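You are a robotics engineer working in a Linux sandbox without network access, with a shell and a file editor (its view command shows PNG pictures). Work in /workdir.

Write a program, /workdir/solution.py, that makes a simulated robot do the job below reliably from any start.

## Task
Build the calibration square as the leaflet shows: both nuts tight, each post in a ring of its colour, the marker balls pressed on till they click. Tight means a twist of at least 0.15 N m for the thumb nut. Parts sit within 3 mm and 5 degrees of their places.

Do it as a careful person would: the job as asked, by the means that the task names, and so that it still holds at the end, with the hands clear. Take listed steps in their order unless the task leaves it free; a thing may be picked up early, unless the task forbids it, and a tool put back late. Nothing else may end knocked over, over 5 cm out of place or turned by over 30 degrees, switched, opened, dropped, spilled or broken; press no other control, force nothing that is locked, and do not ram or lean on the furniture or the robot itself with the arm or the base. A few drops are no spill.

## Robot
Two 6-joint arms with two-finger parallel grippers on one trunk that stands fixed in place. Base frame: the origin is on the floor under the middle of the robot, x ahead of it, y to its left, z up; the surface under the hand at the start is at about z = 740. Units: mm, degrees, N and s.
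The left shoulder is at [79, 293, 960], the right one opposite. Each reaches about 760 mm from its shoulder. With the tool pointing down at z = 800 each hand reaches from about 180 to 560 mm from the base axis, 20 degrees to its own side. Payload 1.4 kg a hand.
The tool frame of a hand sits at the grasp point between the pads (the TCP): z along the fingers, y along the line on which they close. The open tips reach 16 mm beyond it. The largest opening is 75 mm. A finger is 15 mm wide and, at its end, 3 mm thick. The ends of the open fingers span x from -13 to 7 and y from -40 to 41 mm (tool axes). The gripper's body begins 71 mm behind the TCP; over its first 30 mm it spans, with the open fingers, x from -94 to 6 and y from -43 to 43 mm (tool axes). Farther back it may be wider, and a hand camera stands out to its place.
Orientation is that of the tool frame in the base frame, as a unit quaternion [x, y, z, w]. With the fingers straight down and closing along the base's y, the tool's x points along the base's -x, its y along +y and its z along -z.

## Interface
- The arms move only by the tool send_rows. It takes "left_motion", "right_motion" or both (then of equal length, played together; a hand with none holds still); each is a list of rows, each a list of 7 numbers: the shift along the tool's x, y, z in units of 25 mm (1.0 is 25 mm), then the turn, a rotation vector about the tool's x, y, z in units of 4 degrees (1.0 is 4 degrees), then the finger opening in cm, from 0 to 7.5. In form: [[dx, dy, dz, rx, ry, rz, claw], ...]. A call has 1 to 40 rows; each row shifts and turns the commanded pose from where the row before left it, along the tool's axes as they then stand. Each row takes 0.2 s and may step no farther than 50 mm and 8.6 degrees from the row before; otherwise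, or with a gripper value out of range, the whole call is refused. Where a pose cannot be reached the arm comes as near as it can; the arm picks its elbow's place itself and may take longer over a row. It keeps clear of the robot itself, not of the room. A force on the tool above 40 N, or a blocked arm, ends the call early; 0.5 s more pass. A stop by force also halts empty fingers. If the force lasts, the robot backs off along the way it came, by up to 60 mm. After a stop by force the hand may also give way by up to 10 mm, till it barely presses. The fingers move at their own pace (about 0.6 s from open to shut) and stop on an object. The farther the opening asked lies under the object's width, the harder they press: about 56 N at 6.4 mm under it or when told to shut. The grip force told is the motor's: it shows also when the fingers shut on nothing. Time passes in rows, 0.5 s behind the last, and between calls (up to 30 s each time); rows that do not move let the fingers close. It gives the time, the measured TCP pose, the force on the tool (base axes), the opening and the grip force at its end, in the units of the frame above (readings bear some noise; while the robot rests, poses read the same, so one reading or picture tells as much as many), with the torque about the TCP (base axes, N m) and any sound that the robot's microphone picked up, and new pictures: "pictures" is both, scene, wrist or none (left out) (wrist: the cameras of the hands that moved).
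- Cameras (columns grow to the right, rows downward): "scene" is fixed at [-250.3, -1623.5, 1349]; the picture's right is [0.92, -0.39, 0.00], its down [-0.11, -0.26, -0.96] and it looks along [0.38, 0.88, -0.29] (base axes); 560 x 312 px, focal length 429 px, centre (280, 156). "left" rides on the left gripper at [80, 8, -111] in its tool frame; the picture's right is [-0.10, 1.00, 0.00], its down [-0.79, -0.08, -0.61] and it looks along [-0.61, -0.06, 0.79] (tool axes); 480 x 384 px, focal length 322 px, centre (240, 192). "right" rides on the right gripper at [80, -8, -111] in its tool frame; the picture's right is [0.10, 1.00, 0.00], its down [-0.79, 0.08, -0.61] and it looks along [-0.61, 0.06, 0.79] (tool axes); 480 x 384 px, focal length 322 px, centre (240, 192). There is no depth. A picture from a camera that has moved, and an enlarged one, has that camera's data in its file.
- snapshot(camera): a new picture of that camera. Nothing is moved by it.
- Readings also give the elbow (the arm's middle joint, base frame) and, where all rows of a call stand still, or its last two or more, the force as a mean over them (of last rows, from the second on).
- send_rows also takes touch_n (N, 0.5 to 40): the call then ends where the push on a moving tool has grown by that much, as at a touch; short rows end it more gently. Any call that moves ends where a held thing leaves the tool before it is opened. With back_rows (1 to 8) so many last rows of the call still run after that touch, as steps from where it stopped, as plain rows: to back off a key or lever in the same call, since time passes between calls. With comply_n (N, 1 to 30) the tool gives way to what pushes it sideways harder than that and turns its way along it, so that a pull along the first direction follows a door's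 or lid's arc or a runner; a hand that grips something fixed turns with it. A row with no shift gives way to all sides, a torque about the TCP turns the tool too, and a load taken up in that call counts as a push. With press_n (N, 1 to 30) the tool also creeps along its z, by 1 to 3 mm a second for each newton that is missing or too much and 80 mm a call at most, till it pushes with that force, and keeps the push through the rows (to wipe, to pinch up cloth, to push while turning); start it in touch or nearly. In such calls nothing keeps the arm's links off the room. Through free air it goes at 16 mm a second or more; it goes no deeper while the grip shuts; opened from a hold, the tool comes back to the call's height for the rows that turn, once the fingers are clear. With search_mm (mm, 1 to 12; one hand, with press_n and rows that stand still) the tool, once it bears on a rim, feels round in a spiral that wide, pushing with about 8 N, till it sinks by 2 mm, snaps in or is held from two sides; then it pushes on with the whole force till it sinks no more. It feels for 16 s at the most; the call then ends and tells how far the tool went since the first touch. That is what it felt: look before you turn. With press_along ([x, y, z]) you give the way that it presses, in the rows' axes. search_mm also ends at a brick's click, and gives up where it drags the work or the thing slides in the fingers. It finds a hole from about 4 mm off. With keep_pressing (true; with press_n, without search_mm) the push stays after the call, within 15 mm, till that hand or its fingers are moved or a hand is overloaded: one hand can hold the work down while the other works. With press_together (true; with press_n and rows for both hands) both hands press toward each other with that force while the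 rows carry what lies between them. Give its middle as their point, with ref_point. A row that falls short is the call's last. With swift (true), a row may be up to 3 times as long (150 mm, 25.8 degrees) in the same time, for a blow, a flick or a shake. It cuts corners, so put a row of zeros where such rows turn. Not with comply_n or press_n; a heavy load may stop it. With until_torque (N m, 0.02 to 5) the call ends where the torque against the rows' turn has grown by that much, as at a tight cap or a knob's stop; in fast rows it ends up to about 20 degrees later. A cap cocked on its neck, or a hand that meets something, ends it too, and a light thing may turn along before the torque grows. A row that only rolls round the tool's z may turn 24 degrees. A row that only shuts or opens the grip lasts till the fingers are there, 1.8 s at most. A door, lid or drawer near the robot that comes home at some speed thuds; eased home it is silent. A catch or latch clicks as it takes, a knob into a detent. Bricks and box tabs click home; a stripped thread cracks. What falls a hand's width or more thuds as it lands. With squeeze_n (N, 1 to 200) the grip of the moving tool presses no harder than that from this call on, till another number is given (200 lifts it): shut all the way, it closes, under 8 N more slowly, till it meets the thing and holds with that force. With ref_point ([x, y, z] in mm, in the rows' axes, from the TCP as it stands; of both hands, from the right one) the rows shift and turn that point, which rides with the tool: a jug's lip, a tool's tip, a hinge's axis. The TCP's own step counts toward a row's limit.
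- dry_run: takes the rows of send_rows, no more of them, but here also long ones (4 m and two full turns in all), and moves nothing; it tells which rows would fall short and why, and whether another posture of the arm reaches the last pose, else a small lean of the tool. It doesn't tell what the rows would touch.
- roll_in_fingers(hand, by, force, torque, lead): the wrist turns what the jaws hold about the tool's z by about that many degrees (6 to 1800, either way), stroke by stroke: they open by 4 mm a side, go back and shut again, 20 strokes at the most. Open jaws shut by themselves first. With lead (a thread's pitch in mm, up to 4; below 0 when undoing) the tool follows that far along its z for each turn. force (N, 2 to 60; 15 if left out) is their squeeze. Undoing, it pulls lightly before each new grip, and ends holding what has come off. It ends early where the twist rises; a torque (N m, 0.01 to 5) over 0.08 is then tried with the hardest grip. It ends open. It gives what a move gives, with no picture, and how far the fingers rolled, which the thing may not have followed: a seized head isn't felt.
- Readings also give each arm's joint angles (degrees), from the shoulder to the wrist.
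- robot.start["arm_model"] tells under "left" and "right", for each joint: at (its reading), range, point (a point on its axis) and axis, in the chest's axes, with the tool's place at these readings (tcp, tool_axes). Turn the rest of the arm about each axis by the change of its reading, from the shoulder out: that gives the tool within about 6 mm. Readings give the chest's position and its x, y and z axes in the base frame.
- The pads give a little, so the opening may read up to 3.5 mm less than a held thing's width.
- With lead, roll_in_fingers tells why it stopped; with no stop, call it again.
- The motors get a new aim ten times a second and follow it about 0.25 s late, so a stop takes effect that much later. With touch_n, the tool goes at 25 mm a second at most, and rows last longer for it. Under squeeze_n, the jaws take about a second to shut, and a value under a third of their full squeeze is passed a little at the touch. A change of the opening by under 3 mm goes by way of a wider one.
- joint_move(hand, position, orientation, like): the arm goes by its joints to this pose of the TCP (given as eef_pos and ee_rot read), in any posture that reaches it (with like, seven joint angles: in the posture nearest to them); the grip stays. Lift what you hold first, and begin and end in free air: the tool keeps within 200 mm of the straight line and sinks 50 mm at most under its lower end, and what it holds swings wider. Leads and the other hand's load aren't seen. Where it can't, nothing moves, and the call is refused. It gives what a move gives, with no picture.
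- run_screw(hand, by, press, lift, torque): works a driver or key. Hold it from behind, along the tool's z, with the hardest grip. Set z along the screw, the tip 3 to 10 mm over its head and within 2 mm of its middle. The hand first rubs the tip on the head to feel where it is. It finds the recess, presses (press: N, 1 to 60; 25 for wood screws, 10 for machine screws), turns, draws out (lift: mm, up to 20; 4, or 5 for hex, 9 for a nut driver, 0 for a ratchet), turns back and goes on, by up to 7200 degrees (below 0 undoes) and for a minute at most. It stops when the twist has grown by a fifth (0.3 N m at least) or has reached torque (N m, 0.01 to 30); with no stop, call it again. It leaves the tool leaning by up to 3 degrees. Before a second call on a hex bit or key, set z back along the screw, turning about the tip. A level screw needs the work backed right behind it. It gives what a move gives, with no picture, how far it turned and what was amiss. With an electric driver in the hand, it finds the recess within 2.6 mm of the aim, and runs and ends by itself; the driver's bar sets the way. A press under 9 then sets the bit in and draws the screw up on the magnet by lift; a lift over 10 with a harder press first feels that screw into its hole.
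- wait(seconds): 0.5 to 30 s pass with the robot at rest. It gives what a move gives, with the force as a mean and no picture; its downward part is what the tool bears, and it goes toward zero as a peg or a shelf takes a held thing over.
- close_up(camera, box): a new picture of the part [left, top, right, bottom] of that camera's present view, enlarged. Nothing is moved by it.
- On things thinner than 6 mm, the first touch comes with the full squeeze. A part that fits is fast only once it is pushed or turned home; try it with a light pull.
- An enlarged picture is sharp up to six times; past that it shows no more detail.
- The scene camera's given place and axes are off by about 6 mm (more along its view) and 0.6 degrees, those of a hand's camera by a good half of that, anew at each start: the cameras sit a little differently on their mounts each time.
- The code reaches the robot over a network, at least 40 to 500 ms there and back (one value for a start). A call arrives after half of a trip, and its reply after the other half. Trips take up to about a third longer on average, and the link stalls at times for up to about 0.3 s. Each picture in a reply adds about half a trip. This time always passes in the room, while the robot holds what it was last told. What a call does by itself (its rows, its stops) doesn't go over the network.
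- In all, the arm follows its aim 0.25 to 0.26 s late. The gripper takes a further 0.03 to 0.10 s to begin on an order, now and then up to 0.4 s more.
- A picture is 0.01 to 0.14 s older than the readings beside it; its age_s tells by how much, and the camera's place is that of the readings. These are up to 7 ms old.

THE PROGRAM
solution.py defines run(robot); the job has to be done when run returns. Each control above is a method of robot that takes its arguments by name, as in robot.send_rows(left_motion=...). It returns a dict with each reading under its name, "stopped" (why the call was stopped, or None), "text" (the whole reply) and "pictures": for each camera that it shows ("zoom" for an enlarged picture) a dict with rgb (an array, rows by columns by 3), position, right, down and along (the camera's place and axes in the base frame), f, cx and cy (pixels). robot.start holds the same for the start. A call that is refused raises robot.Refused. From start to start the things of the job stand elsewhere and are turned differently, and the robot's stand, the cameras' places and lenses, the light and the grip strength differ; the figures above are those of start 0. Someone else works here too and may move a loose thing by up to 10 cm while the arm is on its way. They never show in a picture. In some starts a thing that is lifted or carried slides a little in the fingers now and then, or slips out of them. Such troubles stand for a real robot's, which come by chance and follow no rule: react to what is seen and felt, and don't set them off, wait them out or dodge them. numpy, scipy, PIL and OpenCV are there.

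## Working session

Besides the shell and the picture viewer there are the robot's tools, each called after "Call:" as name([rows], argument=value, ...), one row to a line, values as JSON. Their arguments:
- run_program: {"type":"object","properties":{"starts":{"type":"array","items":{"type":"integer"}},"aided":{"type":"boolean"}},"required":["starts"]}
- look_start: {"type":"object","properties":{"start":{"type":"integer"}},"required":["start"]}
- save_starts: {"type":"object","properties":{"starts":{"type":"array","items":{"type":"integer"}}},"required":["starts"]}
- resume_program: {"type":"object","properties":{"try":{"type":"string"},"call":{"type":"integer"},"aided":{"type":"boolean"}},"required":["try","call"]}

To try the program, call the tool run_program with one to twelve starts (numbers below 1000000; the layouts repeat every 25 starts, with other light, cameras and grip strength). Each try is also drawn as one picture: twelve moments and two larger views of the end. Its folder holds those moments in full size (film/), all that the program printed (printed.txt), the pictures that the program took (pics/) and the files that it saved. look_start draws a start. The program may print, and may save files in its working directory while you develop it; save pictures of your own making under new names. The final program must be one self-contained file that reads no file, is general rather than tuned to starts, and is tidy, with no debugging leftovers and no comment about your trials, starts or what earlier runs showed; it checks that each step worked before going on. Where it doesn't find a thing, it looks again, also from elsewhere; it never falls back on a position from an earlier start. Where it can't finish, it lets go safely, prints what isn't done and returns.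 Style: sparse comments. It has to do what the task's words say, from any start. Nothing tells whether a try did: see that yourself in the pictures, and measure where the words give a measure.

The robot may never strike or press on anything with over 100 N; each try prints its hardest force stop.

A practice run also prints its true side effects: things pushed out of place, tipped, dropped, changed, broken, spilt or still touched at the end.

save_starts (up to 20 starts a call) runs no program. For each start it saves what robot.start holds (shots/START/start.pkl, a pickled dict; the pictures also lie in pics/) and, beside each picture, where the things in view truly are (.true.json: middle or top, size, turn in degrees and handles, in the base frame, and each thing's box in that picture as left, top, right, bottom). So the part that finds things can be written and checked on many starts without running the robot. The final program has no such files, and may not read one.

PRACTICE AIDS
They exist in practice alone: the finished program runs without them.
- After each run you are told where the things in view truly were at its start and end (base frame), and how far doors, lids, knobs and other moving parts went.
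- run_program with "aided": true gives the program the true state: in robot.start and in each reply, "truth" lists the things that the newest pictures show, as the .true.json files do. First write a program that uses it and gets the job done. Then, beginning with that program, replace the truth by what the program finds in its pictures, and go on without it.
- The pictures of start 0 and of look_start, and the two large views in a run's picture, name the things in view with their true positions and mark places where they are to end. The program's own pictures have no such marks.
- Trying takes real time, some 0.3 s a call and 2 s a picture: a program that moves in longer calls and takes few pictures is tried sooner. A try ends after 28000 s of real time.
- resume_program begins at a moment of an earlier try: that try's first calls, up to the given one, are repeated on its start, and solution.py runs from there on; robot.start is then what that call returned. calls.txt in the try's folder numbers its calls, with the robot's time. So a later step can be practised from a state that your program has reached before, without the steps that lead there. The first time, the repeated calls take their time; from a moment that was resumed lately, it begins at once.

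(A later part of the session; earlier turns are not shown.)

```bash
cd /workdir; cat src/l_handling.py
```

```text
# ---------------------------------------------------------------- handling the parts

def without_spin(thing, pose, before):
    """The pose, but for a round thing turned about its own axis as it was before."""
    return Pose(pose.p, swing(before.R[:, 2], pose.R[:, 2]) @ before.R) if thing.shape.spin <= 30 else pose


def offset(thing, pose, other):
    """Shift of the thing's middle and turn between two of its poses."""
    centre = Pose(thing.shape.middle)
    return (without_spin(thing, pose, other) * centre).minus(other * centre)


class Descent:
    """Lowers the held thing to its goal, watching one point of it."""

    STEP = 7.0

    def __init__(self, arm, goal, point):
        self.arm, self.goal, self.point, self.tool = arm, goal, point, goal * arm.grip.inverse

    @property
    def miss(self):
        return (self.arm.tool * self.arm.grip)(self.point) - self.goal(self.point)

    def joints(self, miss):
        return self.arm.must_reach(self.tool.shifted(miss), 1)

    def line_up(self, height, allowed):
        for trial in range(6):
            self.arm.approach(self.tool.raised(height), 12)
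            if norm(self.miss[:2]) < allowed + 0.1 * trial:
                break
        note("  hover", trial, self.miss - height * UP)
        self.lead = self.arm.aim - self.joints(self.miss)

    def sink(self):
        """Goes down in short steps, so that the push stays light. Ends where the thing stops."""
        while True:
            height = self.miss[2]
            aims = eased(self.arm.aim, self.joints(self.miss - self.STEP * UP) + self.lead, 3)
            self.arm.follow(aims + aims[-1:])
            print(" %.1f" % self.miss[2], end="")
            if not -8 < self.miss[2] < height - 3:
                return

    def circle(self, radius):
        arm, ring = self.arm, ring_points(12) * radius
        line = [self.joints(self.miss - self.STEP * UP + shift) for shift in (ORIGIN, ring[0] / 2, *ring, *ring[:2], ring[2] / 2, ORIGIN)]
        arm.follow([aim + arm.bias - arm.sag(aim) for aim in arm.track(line, creep=0.01)])
        note(" circled", radius, self.miss)

    def feel_in(self, slack, radii):
        self.sink()
        for radius in radii:
            if self.miss[2] > slack:
                self.circle(radius)
                self.sink()
        note("  sunk", self.miss, turn_of(self.arm.tool.R @ self.tool.R.T), self.arm.force, extras(self.arm.reply))
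        return self.miss[2] <= slack


class Job(Workplace):
    def come_down(self, arm, tool, rise, allowed):
        for _ in range(4):
            arm.approach(tool, rise)
            miss = tool.inverse * arm.tool
            if np.all(np.abs(miss.p) < allowed):
                break
            note("  again", miss.p)
            arm.lift(rise)

    def pick(self, move):
        arm, thing, hold = move.arm, move.thing, move.hold
        thing.pose = move.start
        tool = thing.pose * hold
        self.travel(arm, arm.must_reach(tool.raised(move.rise)), move.width + LEEWAY)
        look = Look(arm, arm.approach(tool.raised(move.rise - 10), 10, picture=True))
        fit = measure([look], thing.kind, thing.pose, 5, self.screens(thing), 0.15)
        show(look, [(thing.shape, fit.pose if fit else thing.pose)])
        if not fit:
            raise Lost(thing)
        self.notice(look, thing)
        note("seen", offset(thing, fit.pose, thing.pose), fit.support, fit.count)
        thing.pose = without_spin(thing, fit.pose, thing.pose)
        settle(thing)
        tool = thing.pose * hold
        self.come_down(arm, tool, move.rise - 10, [2.0, 3.0, 2.0])
        arm.set_opening(0)
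        miss = tool.inverse * arm.tool
        if not move.width - 4.5 < arm.width < move.width + 2:
            raise Lost(thing)
        arm.grip = (hold * Pose(miss.p * [1, 0, 1], ry(turn_of(miss.R)[1]))).inverse
        arm.held = thing
        want = arm.tool.raised(move.rise)
        arm.lift(move.rise)
        note("closed", arm.width, miss.p, "lifted", arm.tool.minus(want)[:3])

    def see_grip(self, look):
        """Measures how the held thing sits in the fingers."""
        arm, thing = look.arm, look.arm.held
        pose = look.tool * arm.grip
        fit = Fit([look], SHADED[thing.kind], pose, [0.7, 0.7, 0.7, 0.3, 1.0, 0.7], 2.5, frame=look.tool.R)
        for reach in (5, 9, 14):
            if fit.support < 0.7:
                slid = Fit([look], SHADED[thing.kind], pose, [reach / 2, 0.7, reach / 2, 0.3, 2 * reach, 0.7], reach,
                           frame=look.tool.R)
                fit = slid if slid.support > fit.support + 0.15 else fit
        note("grip", np.kron(np.eye(2), look.tool.R.T) @ offset(thing, fit.pose, pose), fit.support, fit.count)
        if fit.support < 0.5:
            show(look, [(thing.shape, pose)])
            raise Trouble(f"cannot see the {thing.kind} in the fingers")
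        arm.grip = look.tool.inverse * without_spin(thing, fit.pose, pose)
        look.screens.append((thing.shape, fit.pose))

    def see_part(self, looks, place, reach=4):
        """Measures a part of the square, and takes what it carries along."""
        thing = place.thing
        spread = [5, 5, 0.3, 0.1, 0.1, 2] if thing.kind in FLAT else [5, 5, 0.2, 0.5, 0.5, 0.1]
        fit = Fit(looks, thing.shape, thing.pose, spread, reach, self.screens(thing, looks[0].arm.held))
        note("part", thing.kind, offset(thing, fit.pose, thing.pose), fit.support, fit.count)
        if fit.support < 0.55 or fit.count < 30:
            show(looks[0], [(thing.shape, fit.pose)])
            raise Lost(thing)
        self.move_along(place, fit.pose * thing.pose.inverse)

    def move_along(self, place, change):
        for other in self.places:
            if other.thing and place.carries(other):
                other.thing.pose = change * other.thing.pose

    def vantage(self, arm, tool, thing):
        """The pose next to tool from which the camera sees a thing past the hand's load."""
        cloud, options = self.bench.cloud(self.besides(arm.held)), []
        toward = (thing.middle - tool.p) * [1, 1, 0]
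        for part, side, rise in itertools.product((0, 0.3, 0.6, 0.9), (0, -45, 45, -80, 80), (0, 30, 60)):
            pose = tool.shifted(part * toward + side * tool.R[:, 1] + rise * UP)
            if all(arm.joints_for(p, margin=2) is not None for p in (pose, pose.raised(10))):
                options.append((norm(pose.p - tool.p) / 400 - min(arm.share_seen(pose, thing), 0.75), pose))
        for _, pose in sorted(options, key=lambda option: option[0]):
            if min(clearance(cloud, pose, arm.width), load_clearance(cloud, arm.held.shape, pose * arm.grip)) > 10:
                return pose
        return tool

    def sight(self, arm, goal, place):
        """Carries the thing to its goal and looks at both. Gives the goal as it is seen."""
        depth = SEATS[place.kind][0] if place else 0
        lookout = (goal * arm.grip.inverse).raised(depth + 16)
        carrier = place.carrier if place else None
        aside = carrier and arm.share_seen(lookout, carrier.thing) < 0.3
        if aside:
            lookout = self.vantage(arm, lookout.raised(8), carrier.thing)
        self.travel(arm, arm.must_reach(lookout.raised(10)))
        look = Look(arm, arm.approach(lookout, 10, picture=True))
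        self.see_grip(look)
        if carrier:
            spin = place.target.inverse * goal
            self.see_part([look], carrier)
            goal = place.target * spin
        self.notice(look, arm.held)
        del look.screens[-1]
        show(look, [(arm.held.shape, look.tool * arm.grip)] + ([(carrier.thing.shape, carrier.pose)] if carrier else []))
        if aside:
            self.travel(arm, arm.must_reach((goal * arm.grip.inverse).raised(depth + 20)))
        return goal

    def put(self, arm, goal, place):
        """Brings the held thing down on its goal. Gives its pose there."""
        depth, key, slack = SEATS[place.kind] if place else (0, ORIGIN, 8)
        for _ in range(4):
            goal = self.sight(arm, goal, place)
            descent = Descent(arm, goal, key if depth else arm.grip.inverse.p)
            descent.line_up(depth + 3.5, 0.6 if depth else 2.5)
            if descent.feel_in(slack, (1.2, 2.0, 2.8) if depth else ()):
                return goal.shifted(descent.miss)
            arm.lift(depth + 20 - descent.miss[2])
        raise Trouble(f"the {arm.held.kind} does not go in")

    def press_home(self, arm, goal):
        checkpoint(self)
        for i in range(8):
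            r = arm.follow([arm.aim + arm.yielding(arm.q, 3)] * 2)
            note('   push', (arm.tool * arm.grip).p - goal.p, arm.force, extras(r))
            if extras(r): break

    def let_go(self, arm, pose, goal, place, rise):
        thing = arm.held
        arm.relax()
        pose = Pose(pose.p * [1, 1, 0] + goal.p[2] * UP, pose.R)
        arm.set_opening(arm.width + LEEWAY - 2)
        thing.pose, arm.held = pose, None
        if place:
            place.thing = thing
        look = Look(arm, arm.lift(rise - 5, picture=True))
        fit = Fit([look], thing.shape, pose, [3, 3, 2, 1, 1, 3], 4, self.screens(thing))
        off = offset(thing, fit.pose, pose)
        note("left at", off, fit.support, fit.count)
        show(look, [(thing.shape, fit.pose)])
        if fit.support < 0.5 or place and place.carrier and (norm(off[:3]) > 3.5 or norm(off[3:]) > 4):
            raise Lost(thing)
        thing.pose = without_spin(thing, fit.pose, pose)
        if thing.kind in FLAT or not place:
            settle(thing)
        else:
            self.move_along(self.places[0], Pose((thing.middle - place.target(thing.shape.middle)) * [0.7, 0.7, 0]))
            thing.pose = place.target
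        self.notice(look, thing)

    def transfer(self, move, place):
        arm = move.arm
        note('MOVE', move.thing.kind, arm.side, 'place' if place else 'aside', move.start.p, move.goal.p, move.cost, 180 - (move.start * move.hold).lean)
        self.pick(move)
        checkpoint(self, move, place)
        self.deliver(move, place)

    def deliver(self, move, place):
        arm = move.arm
        pose = self.put(arm, move.goal, place)
        if place and place.kind == "nut":
            place.thing, move.thing.pose, arm.held = move.thing, Pose(pose.p), None
            self.screwing(place, 10, [arm]).run_down()
            arm.lift(35)
            return
        if place and place.kind == "ball":
            self.press_home(arm, pose)
        self.let_go(arm, pose, move.goal, place, move.rise)

    # ------------------------------------------------------------ squaring and tightening

    def screwing(self, place, push, arms):
        cloud = self.bench.cloud(self.besides(place.thing))
        best = max((Screwing(arm, place, cloud, push) for arm in arms), key=lambda option: len(option.yaws))
        if len(best.yaws) < 12:
            raise Trouble("no room to turn the nut")
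        return best

    def skew(self, place):
        """How far an arm is turned from its place on the corner piece."""
        looks = list(self.views_of(place.pose((45, 0, DECK)), 2, 190))
        corner, seen = place.carrier, place.carrier.pose
        self.see_part(looks, corner)
        self.move_along(place, seen * corner.pose.inverse)
        self.see_part(looks, place)
        for look in looks: show(look, [(corner.thing.shape, corner.pose), (place.thing.shape, place.pose)])
        note("skew", wrap(place.pose.yaw - place.target.yaw))
        return wrap(place.pose.yaw - place.target.yaw)

    def square_up(self, place):
        """Takes the play out of an arm by pinching it where it should lie."""
        for _ in range(4):
            if abs(self.skew(place)) < 0.6:
                return
            cloud, options = self.bench.cloud(self.things), []
            for arm, x, flip, tilt in itertools.product(self.arms, range(110, int(LENGTH[place.kind]) - 10, 20),
                                                        (0, 180), (-30, -15, 0, 15, 30)):
                hold = Pose((x, 0, 13), rz(flip) @ ry(tilt) @ DOWN) * Pose((0, 0, -9))
                cost, _ = stance(arm, [place.target], hold, 32 + LEEWAY, 30, cloud, TABLE)
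                options.append((cost + abs(tilt) / 100 - x / 150, arm, place.target * hold))
            cost, arm, tool = min(options, key=lambda option: option[0])
            if cost == np.inf:
                return
            self.travel(arm, arm.must_reach(tool.raised(30)), 32 + LEEWAY)
            self.come_down(arm, tool, 14, [3, 0.6, 3])
            arm.set_opening(0)
            note("pinched", (tool.inverse * arm.tool).p, arm.width)
            arm.set_opening(32 + LEEWAY)
            arm.lift(30)

    def turn_nut(self, place):
        high = place.pose.p[2] - place.target.p[2] > NEARLY_DOWN + 0.5
        if not high:
            self.square_up(place.carrier)
        screwing = self.screwing(place, 10 if high else 22, self.arms)
        arm, yaw = screwing.arm, screwing.yaws[-1]
        self.travel(arm, arm.must_reach(screwing.tool(yaw).raised(35)), 40)
        look = Look(arm, arm.approach(screwing.tool(yaw).raised(22), 10, picture=True))
        fit = Fit([look], place.thing.shape, place.pose, [3, 3, 0.5, 0.2, 0.2, 1], 4)
        note("nut", fit.pose.p - place.pose.p, fit.support)
        if fit.support < 0.5:
            raise Lost(place.thing)
        place.thing.pose = Pose(fit.pose.p)
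        self.come_down(arm, screwing.tool(yaw), 20, [1.5, 1.0, 1.5])
        screwing.run_down() if high else screwing.tighten()
        place.tight = not high
        arm.lift(35)

    # ------------------------------------------------------------ setting things right

    def set_down(self, arm):
        """Puts the held thing on a free spot, as it sits in the fingers."""
        thing, cloud = arm.held, self.bench.cloud(self.besides(arm.held))
        thing.pose = arm.tool * arm.grip
        level = swing(thing.pose.R @ thing.rest.R[2], UP) @ thing.pose.R
        options = [(c + 2 * reach_cost(arm, p), pose.shifted(p)) for pose, spots, cost in self.free_spots(
            thing, [rz(yaw) @ level for yaw in range(0, 360, 30)]) for c, p in zip(cost, spots)]
        for _, pose in sorted(options, key=lambda option: option[0]):
            tool = pose * arm.grip.inverse
            if stance(arm, [pose], arm.grip.inverse, arm.width + LEEWAY, 40, cloud, TABLE - 20)[0] < 1:
                pose = pose.raised(max(0, TABLE + 1 - tool(hand_shape(round(arm.width)).corners)[:, 2].min()))
                self.travel(arm, arm.must_reach((pose * arm.grip.inverse).raised(25)))
                descent = Descent(arm, pose, arm.grip.inverse.p)
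                descent.line_up(12, 3)
                descent.sink()
                return self.let_go(arm, pose, pose, None, 40)
        raise Trouble(f"no room to put the {thing.kind} down")

    def withdraw(self, arm):
        """Frees the hand after a step that went wrong."""
        arm.resume()
        if arm.held:
            arm.held.pose = arm.tool * arm.grip
            if arm.width < 6:
                arm.held.doubtful, arm.held = True, None
        if arm.tool.p[2] < TABLE + 130:
            if not arm.held and arm.opening == 0 and arm.width > 3:
                arm.set_opening(arm.width + LEEWAY)
            if arm.joints_for(arm.tool.raised(30)) is not None:
                arm.lift(30)
        if arm.held:
            self.set_down(arm)

    def inspect(self, places):
        """Looks whether parts of the square sit in their places, and takes the others off the list."""
        raise Trouble("no inspection yet")

    def advance(self):
        """Does the next thing. False once nothing is left to do."""
        for thing in self.things:
            if thing.doubtful:
                self.find_again(thing) if thing in self.loose else self.inspect(self.places)
                return True
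        for kind, count in KIT.items():
            if sum(thing.kind == kind for thing in self.things) < count:
                self.things.append(self.seek(kind))
                return True
        if self.site is None:
            self.choose_site()
        checkpoint(self)
        for step in self.steps:
            loose_nuts = [place for place in step if place.kind == "nut" and not place.tight]
            if not all(place.thing for place in step):
                self.transfer(*self.next_move(step))
            elif loose_nuts:
                self.turn_nut(max(loose_nuts, key=lambda place: place.pose.p[2] > TABLE + DECK + NEARLY_DOWN + 0.5))
            else:
                continue
            return True
        return False

    def build(self, first=None):
        troubled = False
        for _ in range(6):
            try:
                for arm in self.arms * troubled:
                    self.withdraw(arm)
                if first:
                    args, first = first, None
                    self.deliver(*args)
                while self.advance():
                    pass
                return
            except (Trouble, self.robot.Refused) as trouble:
                print("TROUBLE:", trouble)
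                troubled = True
                if isinstance(trouble, Lost):
                    trouble.thing.doubtful = True
```

```bash
cd /workdir; cat src/j_job.py src/k_nuts.py
```

```text
# ---------------------------------------------------------------- the job

SURVEY = {
    "left": [(0, 2, 118, 66, -10, 40), (14, 28, 86, 60, 24, 68), (-4, 26, 88, 50, -32, 86),
             (-40, 40, 64, 60, -2, 60), (-40, 50, 52, 80, -18, 14), (-6, 18, 102, 38, 8, -24),
             (-28, 48, 68, 78, 38, -32), (-52, 38, 68, 78, -4, -94), (-20, 30, 88, 42, 20, -94),
             (6, 12, 122, 32, 38, -82), (10, 22, 88, 60, 24, -94), (30, 40, 78, 80, 24, -58)],
    "right": [(-22, 40, 64, 82, -16, 66), (-14, 16, 118, 42, -40, 70), (-4, 16, 102, 38, -8, 78),
              (40, 46, 56, 72, 12, 92), (16, 36, 86, 74, -28, 36), (34, 40, 64, 58, 10, -6),
              (36, -2, 112, 54, 10, -26), (16, 26, 92, 44, -4, -74), (-8, 26, 90, 44, 28, -98),
              (-18, 0, 132, 22, 30, -106), (-24, 10, 106, 54, 14, -92), (-26, 26, 88, 72, -16, -100)]}
FLAT = ("corner piece", *RINGS)

# How deep a part goes in after its first touch, the point of it that goes in first, and how high that may stay.
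SEATS = {"corner piece": (0, ORIGIN, 8), **{kind: (STUD_TOP - 10, (STUD, 0, 10), 3) for kind in RINGS},
         "nut": (STUD_TOP - DECK, ORIGIN, 8), "level": (POCKET_DEPTH, ORIGIN, 4.5), "ball": (PIN, ORIGIN, 4.5),
         **{colour + " post": (SPIGOT, ORIGIN, 3) for colour in POST_TOP}}


class Place:
    """Where a part belongs, on the place of the part that carries it."""

    def __init__(self, kind, carrier, at=(0, 0, 0), yaw=0):
        self.kind, self.carrier, self.offset = kind, carrier, Pose(at, rz(yaw))
        self.thing, self.tight = None, False

    @property
    def target(self):
        return self.carrier.pose * self.offset if self.carrier else self.offset

    @property
    def pose(self):
        return self.thing.pose if self.thing else self.target

    def carries(self, other):
        return other is self or other.carrier is not None and self.carries(other.carrier)


def leaflet():
    corner = Place("corner piece", None)
    arms = [Place("long arm", corner), Place("short arm", corner, yaw=90)]
    posts = [Place(colour + " post", arm, (x, 0, DECK - SPIGOT)) for arm in arms for x, colour in RINGS[arm.kind]]
    posts.append(Place("gold post", corner, (0, 0, DECK - SPIGOT)))
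    return [[corner], arms, [Place("nut", arm, (STUD, 0, DECK)) for arm in arms],
            [Place("level", arm, (POCKET[arm.kind], 0, DECK - POCKET_DEPTH)) for arm in arms], posts,
            [Place("ball", post, (0, 0, POST_TOP[post.kind.split()[0]])) for post in posts]]


def settle(thing):
    """Sets a resting thing's pose flat on what it rests on."""
    floor = min((TABLE, TABLE + HOLDER, thing.floor + 3), key=lambda z: abs(z - thing.floor))
    floor = thing.floor if floor == thing.floor + 3 else floor
    thing.pose = thing.pose.turned(swing(thing.pose.R @ thing.rest.R[2], UP), thing.middle).raised(floor - thing.floor)


class Workplace:
    """What is known of the bench and the parts, and the choice of the next move."""

    def __init__(self, robot):
        self.robot, self.arms = robot, [Arm(robot, "left"), Arm(robot, "right")]
        self.steps = leaflet()
        self.places = [place for step in self.steps for place in step]
        self.things, self.bench, self.site = [], None, None

    @property
    def loose(self):
        return [thing for thing in self.things if all(place.thing is not thing for place in self.places)]

    def besides(self, *things):
        return [thing for thing in self.things if thing not in things]

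    def screens(self, thing, *ignored):
        return [(other.shape, other.pose) for other in self.besides(thing, *ignored)
                if norm(other.middle - thing.middle) < 200]

    # ------------------------------------------------------------ looking about

    def parking(self, arm):
        return np.array([35.0 * arm.sign, 2, 95, 80, 0, 0])

    def park(self, arm):
        if np.abs(arm.aim - self.parking(arm)).max() > 1:
            self.travel(arm, self.parking(arm))

    def travel(self, arm, q, opening=None, picture=False):
        for other in self.arms:
            if other is not arm:
                self.park(other)
        widest = max(arm.opening, opening or 0) if not arm.held else arm.width
        stops = route(arm, q, self.bench.cloud(self.besides(arm.held)), widest) if self.bench else [q]
        return arm.glide(stops, opening, picture=picture)

    def survey(self):
        looks = []
        for arm in self.arms:
            arm.glide([self.parking(arm)], 0, 170)
        for arm in self.arms:
            for q in SURVEY[arm.side]:
                looks.append(Look(arm, arm.glide([np.array(q, float)], 0, 170, True)))
            arm.glide([self.parking(arm)], 0, 170)
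        balance(looks)
        self.things = find_things(self.arms, looks)
        for thing in self.things:
            thing.sightings = []
            settle(thing)
        self.bench = Bench(looks, self.things)
        note("found", len(self.things))

    def views_of(self, point, count, distance=270.0):
        """Pictures of a point from different sides."""
        cloud, options, taken = self.bench.cloud(self.things), [], []
        for arm, yaw, tilt in itertools.product(self.arms, range(0, 360, 20), (-15, 0, 15, 30)):
            eye = Pose(R=rz(yaw) @ DOWN @ ry(tilt)) * arm.eye()
            ray = eye.R @ unit([0, -0.2, 1])
            tool = Pose(point - distance * ray, eye.R) * arm.eye().inverse
            q = arm.joints_for(tool, margin=3)
            if q is not None and not arm.held and ray[2] < -0.6 and clearance(cloud, tool, 0) > 18:
                options.append((strain(q) + ray[2], arm, q, ray))
        for _ in range(count if options else 0):
            _, arm, q, ray = min(options, key=lambda o: o[0] + norm(o[2] - o[1].aim) / 300 + sum(
                2 * ramp(-angle_between(o[3], other), -50, 0) for other in taken))
            taken.append(ray)
            yield Look(arm, self.travel(arm, q, 0, picture=True))

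    def seek(self, kind, near=None, ignored=None):
        """Finds a loose thing that is not on the list: around a point first, then all over the bench."""
        spots = [np.array([x, y, TABLE]) for y in range(-520, 500, 165) for x in (290, 520)]
        if near is not None:
            spots.sort(key=lambda spot: norm(spot - near))
        looks = []
        for point, count in [(near, 4)] * (near is not None) + [(spot, 2) for spot in spots]:
            for look in self.views_of(np.r_[point[:2], TABLE + 10], count):
                looks.append(look)
                found = [new for new in recount(looks[-4:], [], kinds=[kind]) if len(new.sightings) > 1
                         and not any(overlap(known, new) for known in self.besides(ignored))]
                if found:
                    thing = min(found, key=lambda new: norm(new.middle - point))
                    thing.sightings = []
                    settle(thing)
                    note("found", kind, thing.pose.p, thing.pose.yaw, thing.pose.lean, len(looks))
                    return thing
        raise Trouble(f"cannot find a {kind}")

    def find_again(self, thing):
        try:
            self.things.append(self.seek(thing.kind, thing.middle, thing))
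        finally:
            self.things.remove(thing)

    def notice(self, look, *ignored):
        """Doubts the loose things that should show in a picture and do not."""
        for thing in self.loose:
            ray = look.camera.p - thing.middle
            if thing not in ignored and norm(ray) < 380 and ray[2] > 0.5 * norm(ray):
                points, screens = thing.pose(surface(thing.kind)[::3]), self.screens(thing, look.arm.held)
                if look.sees(points, screens, 3).mean() > (0.6 if thing.kind in RINGS else 0.95):
                    fit = Fit([look], thing.shape, thing.pose, [4, 4, 1, 0.3, 0.3, 3], 5, screens)
                    thing.doubtful = fit.support < 0.35
                    if thing.doubtful: note("doubt", thing.kind, thing.pose.p); show(look, [(thing.shape, thing.pose)])

    # ------------------------------------------------------------ planning

    def direct(self, thing, start, goal, floor=TABLE, allowed=lambda hold: True):
        """The best single grasp that takes a thing from start to goal, or None."""
        others, best = self.besides(thing), None
        here = self.bench.cloud(others + [Thing(thing.kind, start)])
        if Thing(thing.kind, start).floor > TABLE + 4:
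            here = here[(here[:, 2] != TABLE + 18) | (norm(here[:, :2] - start.p[:2]) > 35)]
        there = self.bench.cloud(others + [Thing(thing.kind, goal)])
        there = there[there[:, 2] > floor + 1]
        ends = [(pose, cloud[norm(cloud - pose(thing.shape.middle)) < 320], z) for pose, cloud, z in
                ((goal, there, floor), (start, here, Thing(thing.kind, start).floor))]
        options = sorted(holds(thing.kind, start, goal, (ends[1][2], floor)), key=lambda option: option[2])
        for (hold, width, cost), arm in itertools.product(options, self.arms):
            if not allowed(hold) or reach_cost(arm, np.array([(start * hold).p, (goal * hold).p])).max() > 5:
                continue
            poses = []
            rise = max(SEATS[thing.kind][0] + 28, 36, *[
                pose(thing.shape.corners)[:, 2].max() - (pose * hold)(TIP_ENDS)[:, 2].min() + 20 for pose in (start, goal)])
            for pose, cloud, z in ends:
                if cost < (best.cost if best else np.inf):
                    more, pose = stance(arm, variants(thing.kind, pose), hold, width + LEEWAY, rise, cloud, z)
                    cost += more
                    poses.append(pose)
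            if cost < (best.cost if best else np.inf):
                best = Move(cost, arm, thing, poses[1], poses[0], hold, width, rise)
        return best

    def into(self, thing, start, place):
        def allowed(hold):
            if place.kind in RINGS:
                return 85 < hold.p[0] < 190 and hold.lean > 143
            return hold.lean > (175 if place.kind == "nut" else 0)
        return self.direct(thing, start, place.target, TABLE if place.kind in FLAT else TABLE + DECK, allowed)

    def free_spots(self, thing, turns):
        """For each turn of the thing, its pose about the origin, the spots where it fits and their costs."""
        ghosts = [Thing(place.kind, place.pose) for place in self.places if place.kind in FLAT]
        room = self.bench.room_among(self.besides(thing) + ghosts)
        spots = GROUND[::4, ::4].reshape(-1, 3)[room[::4, ::4].ravel() > 22]
        for R in turns:
            pose = Pose(-(R @ thing.shape.middle) * [1, 1, 0] - (thing.shape.corners @ R[2]).min() * UP, R)
            free = room[self.bench.cells(spots[:, None] + pose(surface(thing.kind)[::5]))].min(1)
            cost = ramp(-free, -50, -15) + ramp(-spots[:, 0], -290, -200) + norm(spots - thing.middle) / 2000
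            yield pose, spots[free > 14], cost[free > 14]

    def aside(self, thing, places):
        """A move to a free spot from which the thing can go on to one of the places."""
        kind, shape, options = thing.kind, thing.shape, []
        turns = [rz(yaw) @ rest.R for rest in RESTS[kind] if rest.lean < 10 or thing.pose.lean > 10
                 for yaw in (range(0, 360, 30) if shape.spin > 30 or rest.lean > 10 else [0])]
        for pose, spots, cost in self.free_spots(thing, turns):
            cost += carry_cost(self.arms, thing.middle, spots) + np.min(
                [carry_cost(self.arms, spots, place.target(shape.middle), kind == "nut") for place in places], 0)
            cost += 3 * ((pose.lean > 10) != (kind in ("blue post", "gold post")))
            options += [(c, pose.shifted(p)) for c, p in zip(cost, spots)]
        tried, fallback = [], None
        for _, pose in sorted(options, key=lambda option: option[0]):
            if any(norm(pose(shape.middle) - p(shape.middle)) < 50 and norm(pose.minus(p)[3:]) < 20 for p in tried):
                continue
            tried.append(pose)
            move = self.direct(thing, thing.pose, pose)
            if move and any(self.into(thing, pose, place) for place in places):
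                return move
            fallback = fallback or move
            if len(tried) > 60:
                break
        if fallback is None:
            raise Trouble(f"cannot get hold of the {kind}")
        return fallback

    def blockers(self, place, thing):
        def gap(other):
            points = place.target.local(other.pose(surface(other.kind)))
            return min(solid.distance(points).min() for solid in SHAPES[place.kind].solids)
        return [other for other in self.loose if other is not thing and gap(other) < 14]

    def choose_site(self):
        """Where on the bench to build: within reach, with little to clear away."""
        corner = next(thing for thing in self.things if thing.kind == "corner piece")
        root = self.places[0]
        root.offset = Pose()
        outline = np.vstack([place.pose(surface(place.kind)[::9]) for place in self.places[:3]])
        owners = np.array([place.kind for place in self.places[:3] for _ in surface(place.kind)[::9]])
        features = {place: place.pose(SHAPES[place.kind].middle) for place in self.places}
        sites = [corner.pose] + [Pose.flat(x, y, yaw) for x in range(230, 560, 20) for y in range(-300, 301, 20)
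                                 for yaw in range(0, 360, 15)]
        R, p = np.array([site.R for site in sites]), np.array([site.p for site in sites])

        def spread(points):
            return np.einsum("sij,nj->sni", R, np.atleast_2d(points)) + p[:, None]
        cells = self.bench.cells(spread(outline))
        room, crossed = self.bench.room[cells].min(1), []
        cost = 1.5 * (np.arange(len(sites)) > 0) + 50 * (room < 8) + ramp(-room, -40, -10)
        for thing in self.things:
            if thing is not corner:
                gap = (ndimage.distance_transform_edt(~self.bench.covered([thing], 0)) * CELL)[cells]
                if thing.kind in RINGS:
                    cost += 1.5 * (gap[:, owners == "corner piece"].min(1) < 22)
                    crossed.append(gap[:, owners != thing.kind].min(1) < 22)
                else:
                    cost += 1.3 * (gap.min(1) < 22) + 0.2 * (gap.min(1) < 40)
        cost += 1.5 * np.all(crossed, 0)
        for place, point in features.items():
            points = spread(point)[:, 0]
            sources = [thing.middle for thing in self.things if thing.kind == place.kind]
            if sources:
                cost += np.mean([carry_cost(self.arms, source, points, place.kind == "nut") for source in sources], 0)
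            cost += (2.5 if place.kind == "nut" else 0.4) * ramp(-points[:, 0], -305, -225)
        best, tried = (np.inf, None), []
        for i in np.argsort(cost):
            if cost[i] > best[0] or len(tried) > 14:
                break
            if any(norm(sites[i].p - site.p) < 45 and abs(wrap(sites[i].yaw - site.yaw)) < 20 for site in tried):
                continue
            tried.append(sites[i])
            root.offset, total, kept = sites[i], cost[i], self.things
            for place in self.places[0 if i else 1:3]:
                for thing in [thing for thing in kept if thing.kind == place.kind]:
                    self.things = [thing]
                    move = self.into(thing, thing.pose, place)
                    total += min(move.cost, 2.5) if move else 2.5
            self.things = kept
            best = min(best, (total, i))
        root.offset = self.site = sites[best[1]]
        note("site", root.offset.p, root.offset.yaw, best)
        if best[1] == 0:
            root.thing = corner

    def next_move(self, step):
        """The next move toward a step, and the place it fills (None if it only puts a thing aside)."""
        places = [place for place in step if not place.thing]
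        things = [thing for thing in self.loose if any(place.kind == thing.kind for place in places)]
        things.sort(key=lambda thing: min(norm(thing.middle - arm.base) for arm in self.arms), reverse=True)
        for thing in things:
            moves = [(self.into(thing, thing.pose, place), place) for place in places
                     if place.kind == thing.kind and not self.blockers(place, thing)]
            moves = [(move, place) for move, place in moves if move]
            if moves:
                return min(moves, key=lambda option: option[0].cost)
        blocking = [other for thing in things for place in places if place.kind == thing.kind
                    for other in self.blockers(place, thing)]
        thing = min(blocking, key=lambda other: other.kind in FLAT) if blocking else things[-1]
        return self.aside(thing, [p for p in self.places if p.kind == thing.kind and not p.thing]), None


# ---------------------------------------------------------------- screwing a nut down

PITCH, NEARLY_DOWN, TWIST = 1.0, 1.4, 0.33


class Screwing:
    """Turns a nut that sits on its stud, stroke by stroke. Bearing down keeps the square from turning along."""

    def __init__(self, arm, place, cloud, push):
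        self.arm, self.place, self.nut, self.cloud, self.push = arm, place, place.thing, cloud, push
        point, _, _, bite, _ = GRASPS["nut"][0]
        self.hold = Pose(point, DOWN) * Pose((-0.75, 0, -bite))
        self.middle = heading(self.nut.pose.p - arm.base)
        yaws = self.middle + np.arange(-132, 133, 4)
        labels, _ = ndimage.label([self.free(yaw) for yaw in yaws])
        self.yaws = yaws[labels == 1 + np.argmax(np.bincount(labels, minlength=2)[1:])]

    def tool(self, yaw):
        return Pose(self.nut.pose.p, rz(yaw)) * self.hold

    def free(self, yaw):
        q = self.arm.joints_for(self.tool(yaw), margin=5)
        return (q is not None and self.arm.joints_for(self.tool(yaw).raised(35), margin=2) is not None
                and clearance(self.cloud, self.tool(yaw), 40) > 1.5
                and clear_of_body(self.arm.tool_at(q + self.arm.yielding(q, self.push))))

    @property
    def yaw(self):
        return self.middle + wrap(self.arm.tool.yaw - 180 - self.middle)

    @property
    def height(self):
        return self.nut.pose.p[2] - self.place.target.p[2]

    def arc(self, end, push=0.0, step=8.0):
        yaws = np.linspace(self.yaw, end, int(abs(end - self.yaw) / step) + 2)
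        return self.arm.track([self.arm.must_reach(self.tool(yaw)) for yaw in yaws], push)

    def stroke(self, limit, rows):
        """Grips, turns up to a twist and lets go. Gives the twist reached."""
        arm, before, twists = self.arm, self.yaw, [0.0]
        arm.set_opening(0)
        if not 20 < arm.width < 28:
            raise Lost(self.nut)
        aims, easing = self.arc(self.yaws[0], self.push, 6.0 if rows < 5 else 8.0), int(self.push / 4) + 1
        arm.follow(eased(arm.aim, aims[0], easing))
        while aims and twists[-1] < limit and sum(twist > 0.2 for twist in twists) < 7:
            count = 1 if twists[-1] > 0.14 else rows
            arm.follow(aims[:count])
            del aims[:count]
            twists.append(arm.moment[2])
        if max(twists) > 0.14 or extras(arm.reply): note("twists", np.array(twists), extras(arm.reply))
        self.nut.pose = self.nut.pose.raised(-PITCH * (before - self.yaw) / 360)
        arm.follow(eased(arm.aim, arm.must_reach(self.tool(self.yaw)), easing))
        arm.set_opening(40)
        return twists[-1]

    def go_back(self, yaw):
        """Turns the open hand back and measures the nut."""
        arm, nut = self.arm, self.nut
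        aims = self.arc(yaw)
        look = Look(arm, arm.follow(aims + aims[-1:], picture=True))
        fit = Fit([look], nut.shape, nut.pose, [2, 2, 0.7, 0.2, 0.2, 1], 3)
        off = fit.pose.p - nut.pose.p
        print("%.1f,%.1f,%.1f(%.2f)" % (*off[:2], self.height + off[2], fit.support), end=" ")
        if fit.support < 0.5 or norm(off[:2]) > 4:
            show(look, [(nut.shape, fit.pose)])
            raise Lost(nut)
        nut.pose = nut.pose.shifted(off * [0.5, 0.5, 1] if norm(off[:2]) > 2 else off * UP)

    def run_down(self):
        turned = 0
        while self.height > NEARLY_DOWN:
            turned += self.yaw - self.yaws[0]
            if turned > 3600:
                raise Trouble("the nut does not go down")
            if self.stroke(0.2, 11) > 0.2:
                return
            self.go_back(self.yaws[-1])

    def tighten(self):
        for _ in range(int(1300 / np.ptp(self.yaws)) + 2):
            if self.stroke(TWIST, 3) > TWIST - 0.03:
                self.go_back(self.yaw + 8)
                if self.height > 1.2:
                    raise Trouble("the nut jams")
                return
            self.go_back(self.yaws[-1])
        raise Trouble("the nut does not get tight")
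```

```bash
cd /workdir; cat src/f_arm.py src/d_parts.py src/i_planning.py
```

```text
# ---------------------------------------------------------------- one arm

def finger_solids(side, width):
    def section(z, back, front, thick, thin):
        return [(x, side * (width / 2 + y), z) for x, y in ((back, 0), (front, 0), (front, thick), (back, thin))]
    kink = section(-8, -26, 6.5, 7, 5)
    return [Solid(section(16, -4.5, 6, 2.7, 2.7) + kink, None),
            Solid(kink + section(-45, -66, 7, 22.5, 12) + section(-72, -94, 7, 25, 20), None)]


@functools.lru_cache(maxsize=None)
def hand_shape(width):
    return Shape(finger_solids(1, width) + finger_solids(-1, width) + [box(-94, 7, 50, -98, -65, None)])


WRIST_SHAPE = Shape([Cylinder(34, -250, -95, None, (-44, 0)), box(-20, 104, 22, -138, -102, None)])


def eased(a, b, count):
    t = np.arange(1, count + 1) / count
    return list(a + (b - a) * (0.4 * t + 0.6 * t * t * (3 - 2 * t))[:, None])


class Arm:
    """Moves in the joints' readings; errors tell how the true arm differs from them."""

    # joint offsets, sag, shift and tilt of the base, shift and turn of the camera, play of the turret
    USUAL = np.r_[0, 0.3, 0.4, 0, 0, 0, 0, 0.5, 0, 1.15, 0.85, -0.1, 0, 0, 0, 0, -0.9, 0, np.zeros(6), -0.11]
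    SPREAD = np.r_[0.3, 0.5, 0.6, 3, 2, 3.5, 0.01, 0.3, 0.3, 0.4, 0.4, 0.15, 12, 6, 4, 0.2, 0.3, 0.01,
                   4, 4, 5, 0.3, 0.3, 0.3, 0.04]
    FRICTION = np.array([0.2, 0.6, 0.38, 0.27, 0.4, 0.3])
    STIFFNESS = np.array([80, 80, 80, 10, 10, 10.0])

    def __init__(self, robot, side):
        self.robot, self.side, self.sign = robot, side, 1 if side == "left" else -1
        self.base = np.array([60.0, 300 * self.sign, 960])
        self.errors = self.USUAL.copy()
        self.held, self.grip = None, None
        self.bias, self.trials = np.zeros(6), 0
        self.read(robot.start)
        self.turret, self.slack = self.q[0], 0.0
        self.aim, self.command, self.opening = self.q, forward(self.base, self.q)[0], self.width
        picture = robot.start["pictures"][side]
        axes = np.array([picture["right"], picture["down"], picture["along"]]).T
        self.mount = self.command.inverse * Pose(picture["position"], Rotation.from_matrix(axes).as_matrix())
        self.white, self.lens = table_colour(picture["rgb"]), {**picture, "rgb": np.zeros_like(picture["rgb"])}

    def read(self, reply):
        def reading(name):
            return np.array(reply[f"{self.side}_{name}"], float)
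        j = reading("joint angles")
        q = np.array([-self.sign * j[0], j[1], j[3], j[4], self.sign * (90 - j[5]), -self.sign * j[6]])
        told = Pose(reading("eef_pos"), Rotation.from_quat(reading("ee_rot")).as_matrix())
        weights = np.repeat([10, 20], 3)
        q += np.linalg.lstsq(np.vstack([jacobian(self.base, q) * weights[:, None], 30 * np.eye(6)]),
                             np.r_[told.minus(forward(self.base, q)[0]) * weights, np.zeros(6)], rcond=None)[0]
        self.q, self.width, self.reply = q, float(reading("width")), reply
        self.force, self.moment = reading("ft_force"), reading("moment")

    def bend(self, q, slack, errors):
        return errors[:6] + errors[6:12] * gravity_levers(q) + np.eye(6)[0] * errors[24] * slack

    def stand(self, errors):
        return Pose(self.base + errors[12:15], rotation(errors[15:18]))

    def tool_at(self, q, slack=0.0, errors=None):
        errors = self.errors if errors is None else errors
        return self.stand(errors) * forward(ORIGIN, q + self.bend(q, slack, errors))[0]

    def eye(self, errors=None):
        return self.mount.nudged((self.errors if errors is None else errors)[18:24])

    @property
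    def tool(self):
        return self.tool_at(self.q, self.slack)

    def share_seen(self, tool, thing):
        """How much of a thing's edges the camera would see from a pose of the tool."""
        screens = [(hand_shape(round(self.width)), tool)] + ([(self.held.shape, tool * self.grip)] if self.held else [])
        view = View(self.lens, tool * self.eye(), 1, screens)
        points, *_, keep = thing.shape.edges(thing.pose.local(view.camera.p))
        return view.sees(thing.pose(points[keep])).mean()

    def joints_for(self, tool, slack=0.0, margin=0.0):
        q = inverse(ORIGIN, self.stand(self.errors).inverse * tool)
        if q is None:
            return None
        q = q - self.bend(q, slack, self.errors)
        return q if np.all((q > LOWEST + margin) & (q < HIGHEST - margin)) else None

    def must_reach(self, tool, slack=0.0):
        q = self.joints_for(tool, slack, -2)
        if q is None:
            raise Trouble("out of reach")
        return q

    def split(self, a, b):
        step = forward(ORIGIN, a)[0].minus(forward(ORIGIN, b)[0])
        if norm(step[:3]) < 48 and norm(step[3:]) < 8.4:
            return [b]
        return self.split(a, (a + b) / 2) + self.split((a + b) / 2, b)

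    def follow(self, path, opening=None, picture=False, **options):
        """Sends the joints' aims, one row each."""
        self.opening = self.opening if opening is None else opening
        path = [q for a, b in zip([self.aim, *path], path) for q in self.split(a, b)]
        for first in range(0, len(path), 40):
            rows, command = [], self.command
            for q in path[first:first + 40]:
                step = command.inverse * forward(self.base, q)[0]
                shift, turn = step.p.round(1), turn_of(step.R).round(2)
                command = command * Pose(shift, rotation(turn))
                moved = np.clip(self.turret, q[0] - 0.35, q[0] + 0.35) - self.turret
                self.turret, self.slack = self.turret + moved, np.clip(self.slack + moved / 0.12, -1, 1)
                rows.append([*(shift / 25).tolist(), *(turn / 4).tolist(), float(np.clip(self.opening / 10, 0, 7.5))])
            shown = "wrist" if picture and first + 40 >= len(path) else "none"
            reply = self.robot.send_rows(**{self.side + "_motion": rows}, pictures=shown, **options)
            self.command, self.aim = command, q
            self.read(reply)
            if reply["stopped"] or any("reach" in key for key in reply):
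                self.resume()
                raise Stopped(reply["stopped"] or "out of reach")
        return reply

    def resume(self):
        """Sets the aim to where the arm stands."""
        self.aim, self.command = self.q, forward(self.base, self.q)[0]
        self.read(self.robot.joint_move(hand=self.side, position=self.command.p.tolist(),
                                        orientation=Rotation.from_matrix(self.command.R).as_quat().tolist(),
                                        like=list(self.reply[self.side + "_joint angles"])))

    def rows_between(self, a, b, speed=150.0):
        step = forward(ORIGIN, a)[0].minus(forward(ORIGIN, b)[0])
        turn = max(np.abs(b - a).max(), norm(step[3:]), 0.75 * np.abs((b - a) @ TURNS).sum())
        sweep = max(norm(step[:3]), 6.5 * abs(b[0] - a[0]))
        return eased(a, b, int(max(sweep / speed * 5, turn / 6)) + 1)

    def through(self, stops, speed=150.0):
        stops = [self.aim, *stops]
        return [q for a, b in zip(stops, stops[1:]) for q in self.rows_between(a, b, speed)]

    def set_opening(self, opening, **options):
        return self.follow([self.aim] * 2, opening, **options)

    def yielding(self, q, downward, point=ORIGIN):
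        """How far the joints give way to a downward force on a point of the tool."""
        levers = np.degrees(jacobian(self.base, q, forward(self.base, q)[0](point))[2])
        return -np.degrees(levers * downward / 1000 / self.STIFFNESS)

    def sag(self, q):
        weight, centre = WEIGHT.get(self.held and self.held.kind, (0, None))
        return self.yielding(q, weight, self.grip(centre)) if weight else 0.0

    def line(self, start, by, pace=8.0):
        """The joints along a straight shift, in rows of about pace mm."""
        return np.array([self.must_reach(start.shifted(shift), 1)
                         for shift in [ORIGIN] + eased(ORIGIN, by, int(norm(by) / pace) + 3)])

    def glide(self, stops, opening=None, speed=150.0, picture=False):
        self.bias, self.trials = np.zeros(6), 0
        path = self.through([q - self.sag(q) for q in stops], speed)
        return self.follow(path + path[-1:] * picture, opening, picture)

    def approach(self, tool, rise, opening=None, picture=False):
        """Comes down on a pose with each joint moving one known way, and learns from what is left over."""
        line = self.line(tool.raised(rise), -rise * UP)
        travel = line[-1] - line[0]
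        way = np.where(np.abs(travel) > 0.3, np.sign(travel), 1)
        aims = line + way * self.FRICTION + self.bias - self.sag(line[-1])
        start = aims[0] - way * (2 * self.FRICTION + np.maximum(0.8 - np.abs(travel), 0))
        reply = self.follow(self.through([start]) + [start, aims[0], *aims, aims[-1]], opening, picture)
        self.trials += 1
        self.bias = self.bias + np.clip(line[-1] - self.q, -2, 2) / min(self.trials, 2.5)
        return reply

    def relax(self):
        return self.follow(self.through([self.q]) + [self.q])

    def lift(self, height, picture=False):
        line = self.line(self.tool, height * UP, 10.0)
        travel = line[-1] - line[0]
        aims = line + np.sign(travel) * (np.abs(travel) > 0.3) * self.FRICTION - self.sag(line[-1])
        return self.follow(self.through([aims[0]]) + [*aims[1:], aims[-1]], picture=picture)

    def track(self, line, downward=0.0, creep=0.05):
        """Aims for a curved path, each joint's led by its friction."""
        line = np.array(line)
        way = np.clip(np.gradient(line, axis=0) / creep, -1, 1)
        return list(line + way * self.FRICTION + [self.yielding(q, downward) for q in line])


# ---------------------------------------------------------------- the kit

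DECK = 20.0
DOWEL, STUD, STUD_TOP, SPIGOT, PIN = 26.0, 52.0, 32.0, 10.0, 7.0
RINGS = {"long arm": [(95, "red"), (200, "blue"), (250, "red")], "short arm": [(95, "blue"), (195, "gold")]}
POCKET, POCKET_DEPTH = {"long arm": 147.5, "short arm": 145.0}, 10.0
LENGTH = {"long arm": 270.0, "short arm": 215.0}
POST_TOP = {"red": 32.0, "blue": 50.0, "gold": 72.0}
WEIGHT = {"corner piece": (2.0, (15, 15, 7)), "long arm": (3.3, (155, 0, 10)), "short arm": (2.4, (126, 0, 10))}


def ring_marks(x, colour, ground):
    colour = colour.replace("gold", "gilt")
    return [oval((x, 0, DECK), 10.55, colour, ground), oval((x, 0, DECK), 5.0, "hole", colour)]


def corner_shape():
    solids = [box(-16, 16, 16, 0, DECK, None)]
    for yaw in (0, 90):
        solids.append(box(16, 72, 16, 0, 10, None, yaw=yaw))
        solids += [Cylinder(3, 10, top, None, rz(yaw)[:2, 0] * x) for x, top in ((DOWEL, 18), (STUD, STUD_TOP))]
    tops = [strip(-15.8, 15.8, -15.8, 15.8, DECK, "steel", "any"), strip(15, 71.8, -15.8, 15.8, 10, "steel", "any"),
            strip(-15.8, 15.8, 15, 71.8, 10, "steel", "any")]
    return Shape(solids, tops + ring_marks(0, "gold", "steel"))


def arm_shape(kind):
    end, pocket = LENGTH[kind], POCKET[kind]
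    marks = [mark for x, colour in RINGS[kind] for mark in ring_marks(x, colour, "dark")]
    marks += [strip(76, end - 4, y - 1.25, y + 1.25, DECK, "pale", "dark") for y in (-12.5, 12.5)]
    marks += [oval((x, 0, DECK), 3.55, "hole", "dark") for x in (DOWEL, STUD)]
    marks.append(strip(pocket - 22.7, pocket + 22.7, -8.7, 8.7, DECK, "hole", "dark"))
    return Shape([box(17, 73, 16, 10, DECK, "dark", 0.7), box(73, end, 16, 0, DECK, "dark", 0.7)], marks)


def level_shape():
    marks = [strip(x - 0.4, x + 0.4, -6.8, 6.8, 18, "dark", "green") for x in (-8, 8)]
    return Shape([box(-22, 22, 8, 0, 18, "green", 1.3)], marks + [oval((0, 0, 18), 5.85, "pale", "green", 3.45)], 180)


def post_shape(colour):
    top = POST_TOP[colour]
    return Shape([Cylinder(6.5, SPIGOT, top, colour, bevel=0.3), Cylinder(4, 0, SPIGOT, None),
                  Cylinder(2.5, top, top + PIN, None)], spin=0)


def ball_shape(colour):
    return Shape([Sphere(10.5, 17.5, colour), Cylinder(7, 0, 10, "dark", bevel=0.3)], spin=0)


SHAPES = {"corner piece": corner_shape(), "level": level_shape(),
          "nut": Shape([Cylinder(12.8, 4, 15, "gold", bevel=0.3), Cylinder(7, 0, 4, None)],
                       [oval((0, 0, 15), 3.3, "hole", "any")], 30),
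          "ball": ball_shape("pale"),
          **{kind: arm_shape(kind) for kind in RINGS},
          **{colour + " post": post_shape(colour) for colour in POST_TOP}}
SHADED = {**SHAPES, "ball": ball_shape("grey")}

# The ways a part can lie on the bench, upright first.
RESTS = {**{kind: [Pose()] for kind in SHAPES},
         "ball": [Pose(), Pose(10.5 * UP, ry(78)) * Pose(-17.5 * UP)],
         **{colour + " post": [Pose(), Pose(6.5 * UP, ry(90))] for colour in POST_TOP}}


# ---------------------------------------------------------------- choosing grasps and ways

# Point between the pads, turn of the closing line, width there, the point's place along the fingers, and a cost.
GRASPS = {
    "corner piece": [(point, turn + flip, 32, 10, 0.0) for point, turn in (((27, 0, 9), 0), ((0, 27, 9), 90))
                     for flip in (0, 180)],
    **{kind: [((x, 0, 11), flip, 32, 8, (x - 100) / 70) for x in range(100, int(LENGTH[kind]), 27) for flip in (0, 180)]
       + [((x, 0, 15), flip, 32, 10, 2.0) for x in (30, 60) for flip in (0, 180)] for kind in RINGS},
    "nut": [((0, 0, 11), 0, 25.5, 10, 0.0)],
    "level": [((0, 0, 16), 0, 16, 11, 0.0)],
    "ball": [((0, 0, 17.5), 0, 21, 9, 0.0)],
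    **{colour + " post": [((0, 0, z), 0, 13, 6, z / 100) for z in sorted({25, min(top - 7, 43)})]
       for colour, top in POST_TOP.items()}}
TIP_ENDS = np.array([(-4.5, 0, 16), (6, 0, 16)])
LEEWAY = 13


def variants(kind, pose):
    """The poses that look the same."""
    if SHAPES[kind].spin == 0 and pose.lean > 20:
        return [pose, pose * Pose(R=rz(180))]
    return [pose * Pose(R=rz(a)) for a in range(0, 360, SHAPES[kind].spin or 15)]


def clearance(cloud, tool, opening, floor=TABLE):
    """How much room the hand has, beyond what its bulkier parts need anyway."""
    near = tool.local(cloud)
    near = near[(np.abs(near - [0, 0, -110]) < [130, 85, 160]).all(1)]
    solids = hand_shape(round(opening)).solids + WRIST_SHAPE.solids
    return min(min(solid.distance(near).min(initial=40), tool(solid.corners)[:, 2].min() - floor + 6) - need
               for solid, need in zip(solids, (0, 1, 0, 1, 7, 9, 9)))


def clear_of_body(aim):
    """Whether the robot would let the hand be aimed there."""
    near = aim.local(ROBOT_BODY)
    return all(solid.distance(near).min() > 12 for solid in hand_shape(40).solids + WRIST_SHAPE.solids[:1])


def load_clearance(cloud, shape, pose):
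    near = pose.local(cloud)
    near = near[((near > shape.corners.min(0) - 30) & (near < shape.corners.max(0) + 30)).all(1)]
    return min([solid.distance(near).min(initial=30) for solid in shape.solids]
               + [pose(shape.corners)[:, 2].min() - TABLE])


def strain(q):
    edge = np.minimum(q - LOWEST, HIGHEST - q)
    return 0.4 * ramp(-edge, -15, -3).sum() + ramp(-q[2], -45, -12) + 0.002 * abs(q[4]) + 0.001 * abs(q[5])


def stance(arm, poses, hold, opening, rise, cloud, floor):
    """The cost and the best of a part's equal poses for one hold."""
    options, best = [], (np.inf, None)
    for pose in poses:
        tool = pose * hold
        q = arm.joints_for(tool, margin=3)
        above = None if q is None else arm.joints_for(tool.raised(rise), margin=2)
        if above is not None:
            options.append(((strain(q) + strain(above)) / 2, pose))
    for cost, pose in sorted(options, key=lambda option: option[0]):
        if cost >= best[0]:
            break
        gap = clearance(cloud, pose * hold, opening, floor)
        if gap > 1.5 and cost + 0.3 * max(5 - gap, 0) < best[0]:
            best = cost + 0.3 * max(5 - gap, 0), pose
    return best


def holds(kind, start, goal, floors):
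    """Poses of the tool on the part that point downward at both ends, with width and cost."""
    for point, turn, width, bite, cost in GRASPS[kind]:
        for tilt in range(-180, 180, 6) if angle_between(start.R[2], goal.R[2]) > 20 else range(-180, 180, 12):
            hold = Pose(point, rz(turn) @ ry(tilt) @ DOWN) * Pose((-0.75, 0, -bite))
            tools = [start * hold, goal * hold]
            leans = [180 - tool.lean for tool in tools]
            if max(leans) > 55 or max(abs(tool.R[2, 1]) for tool in tools) > 0.15:
                continue
            back = max(0, *[(floor + 1.5 - tool(TIP_ENDS)[:, 2].min()) / -tool.R[2, 2]
                            for tool, floor in zip(tools, floors)])
            if bite + back < 15:
                yield hold * Pose((0, 0, -back)), width, cost + (sum(leans) / 70) ** 1.5


class Move:
    def __init__(self, cost, arm, thing, start, goal, hold, width, rise):
        self.cost, self.arm, self.thing, self.start, self.goal = cost, arm, thing, start, goal
        self.hold, self.width, self.rise = hold, width, rise


def reach_cost(arm, points, upright=False):
    """A rough cost of working at points."""
    r = norm(np.asarray(points)[..., :2] - arm.base[:2])
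    return ramp(r, 440, 520) * 0.5 + ramp(r, 500, 530) * (9 if upright else 0.3) + ramp(r, 520, 640) + 9 * (r > 660)


def carry_cost(arms, a, b, upright=False):
    costs = [(reach_cost(arm, a, upright), reach_cost(arm, b, upright)) for arm in arms]
    direct = np.minimum(*[here + there for here, there in costs])
    return np.minimum(direct, 1.6 + np.minimum(*[reach_cost(arm, a) for arm in arms])
                      + np.minimum(costs[0][1], costs[1][1]))


def route(arm, goal, cloud, opening):
    """Stops from the arm's aim to the joints goal that keep the hand and its load clear."""
    def lifted(q, height, tuck):
        up = arm.joints_for(arm.tool_at(q).raised(height)) if height else q
        if up is None:
            up, tuck = q, max(tuck, height / 250)
        stops = [] if up is q else [up]
        return stops + [up + tuck * ([up[0], 5, 100, 75, 0, up[5]] - up)] if tuck else stops

    def gap_at(q):
        tool = arm.tool_at(q)
        load = load_clearance(cloud, arm.held.shape, tool * arm.grip) if arm.held else np.inf
        return min(clearance(cloud, tool, opening), load)

    start, best = arm.aim + arm.sag(arm.aim), (-np.inf, None)
    heights = np.array([arm.tool_at(q).p[2] for q in (start, goal)])
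    ends = gap_at(start), gap_at(goal)
    for lift, tuck in ((None, 0), (0, 0), (20, 0), (45, 0), (20, 0.3), (75, 0), (60, 0.3), (60, 0.6), (90, 1)):
        rises = (0, 0) if lift is None else np.clip(min(heights.max(), heights.min() + 60) + lift - heights, 0, 100)
        stops = [start, *lifted(start, rises[0], tuck), *lifted(goal, rises[1], tuck)[::-1], goal]
        worst = np.inf
        for a, b in zip(stops, stops[1:]):
            for q in np.linspace(a, b, int(np.abs((b - a) * [1, 1, 1, 0.6, 0.5, 0.5]).max() / 2) + 2)[1:]:
                apart = [np.abs(q - end)[[0, 4, 5]].max() for end in (start, goal)]
                need = min(12, *[max(gap, 0) - 0.5 + far for gap, far in zip(ends, apart)])
                worst = min(worst, gap_at(q) - need)
                if worst < min(best[0], 0):
                    break
        if worst >= 0:
            return stops[1:]
        best = max(best, (worst, stops[1:]), key=lambda option: option[0])
    if best[0] < -7:
        raise Trouble("no free way")
    return best[1]
```

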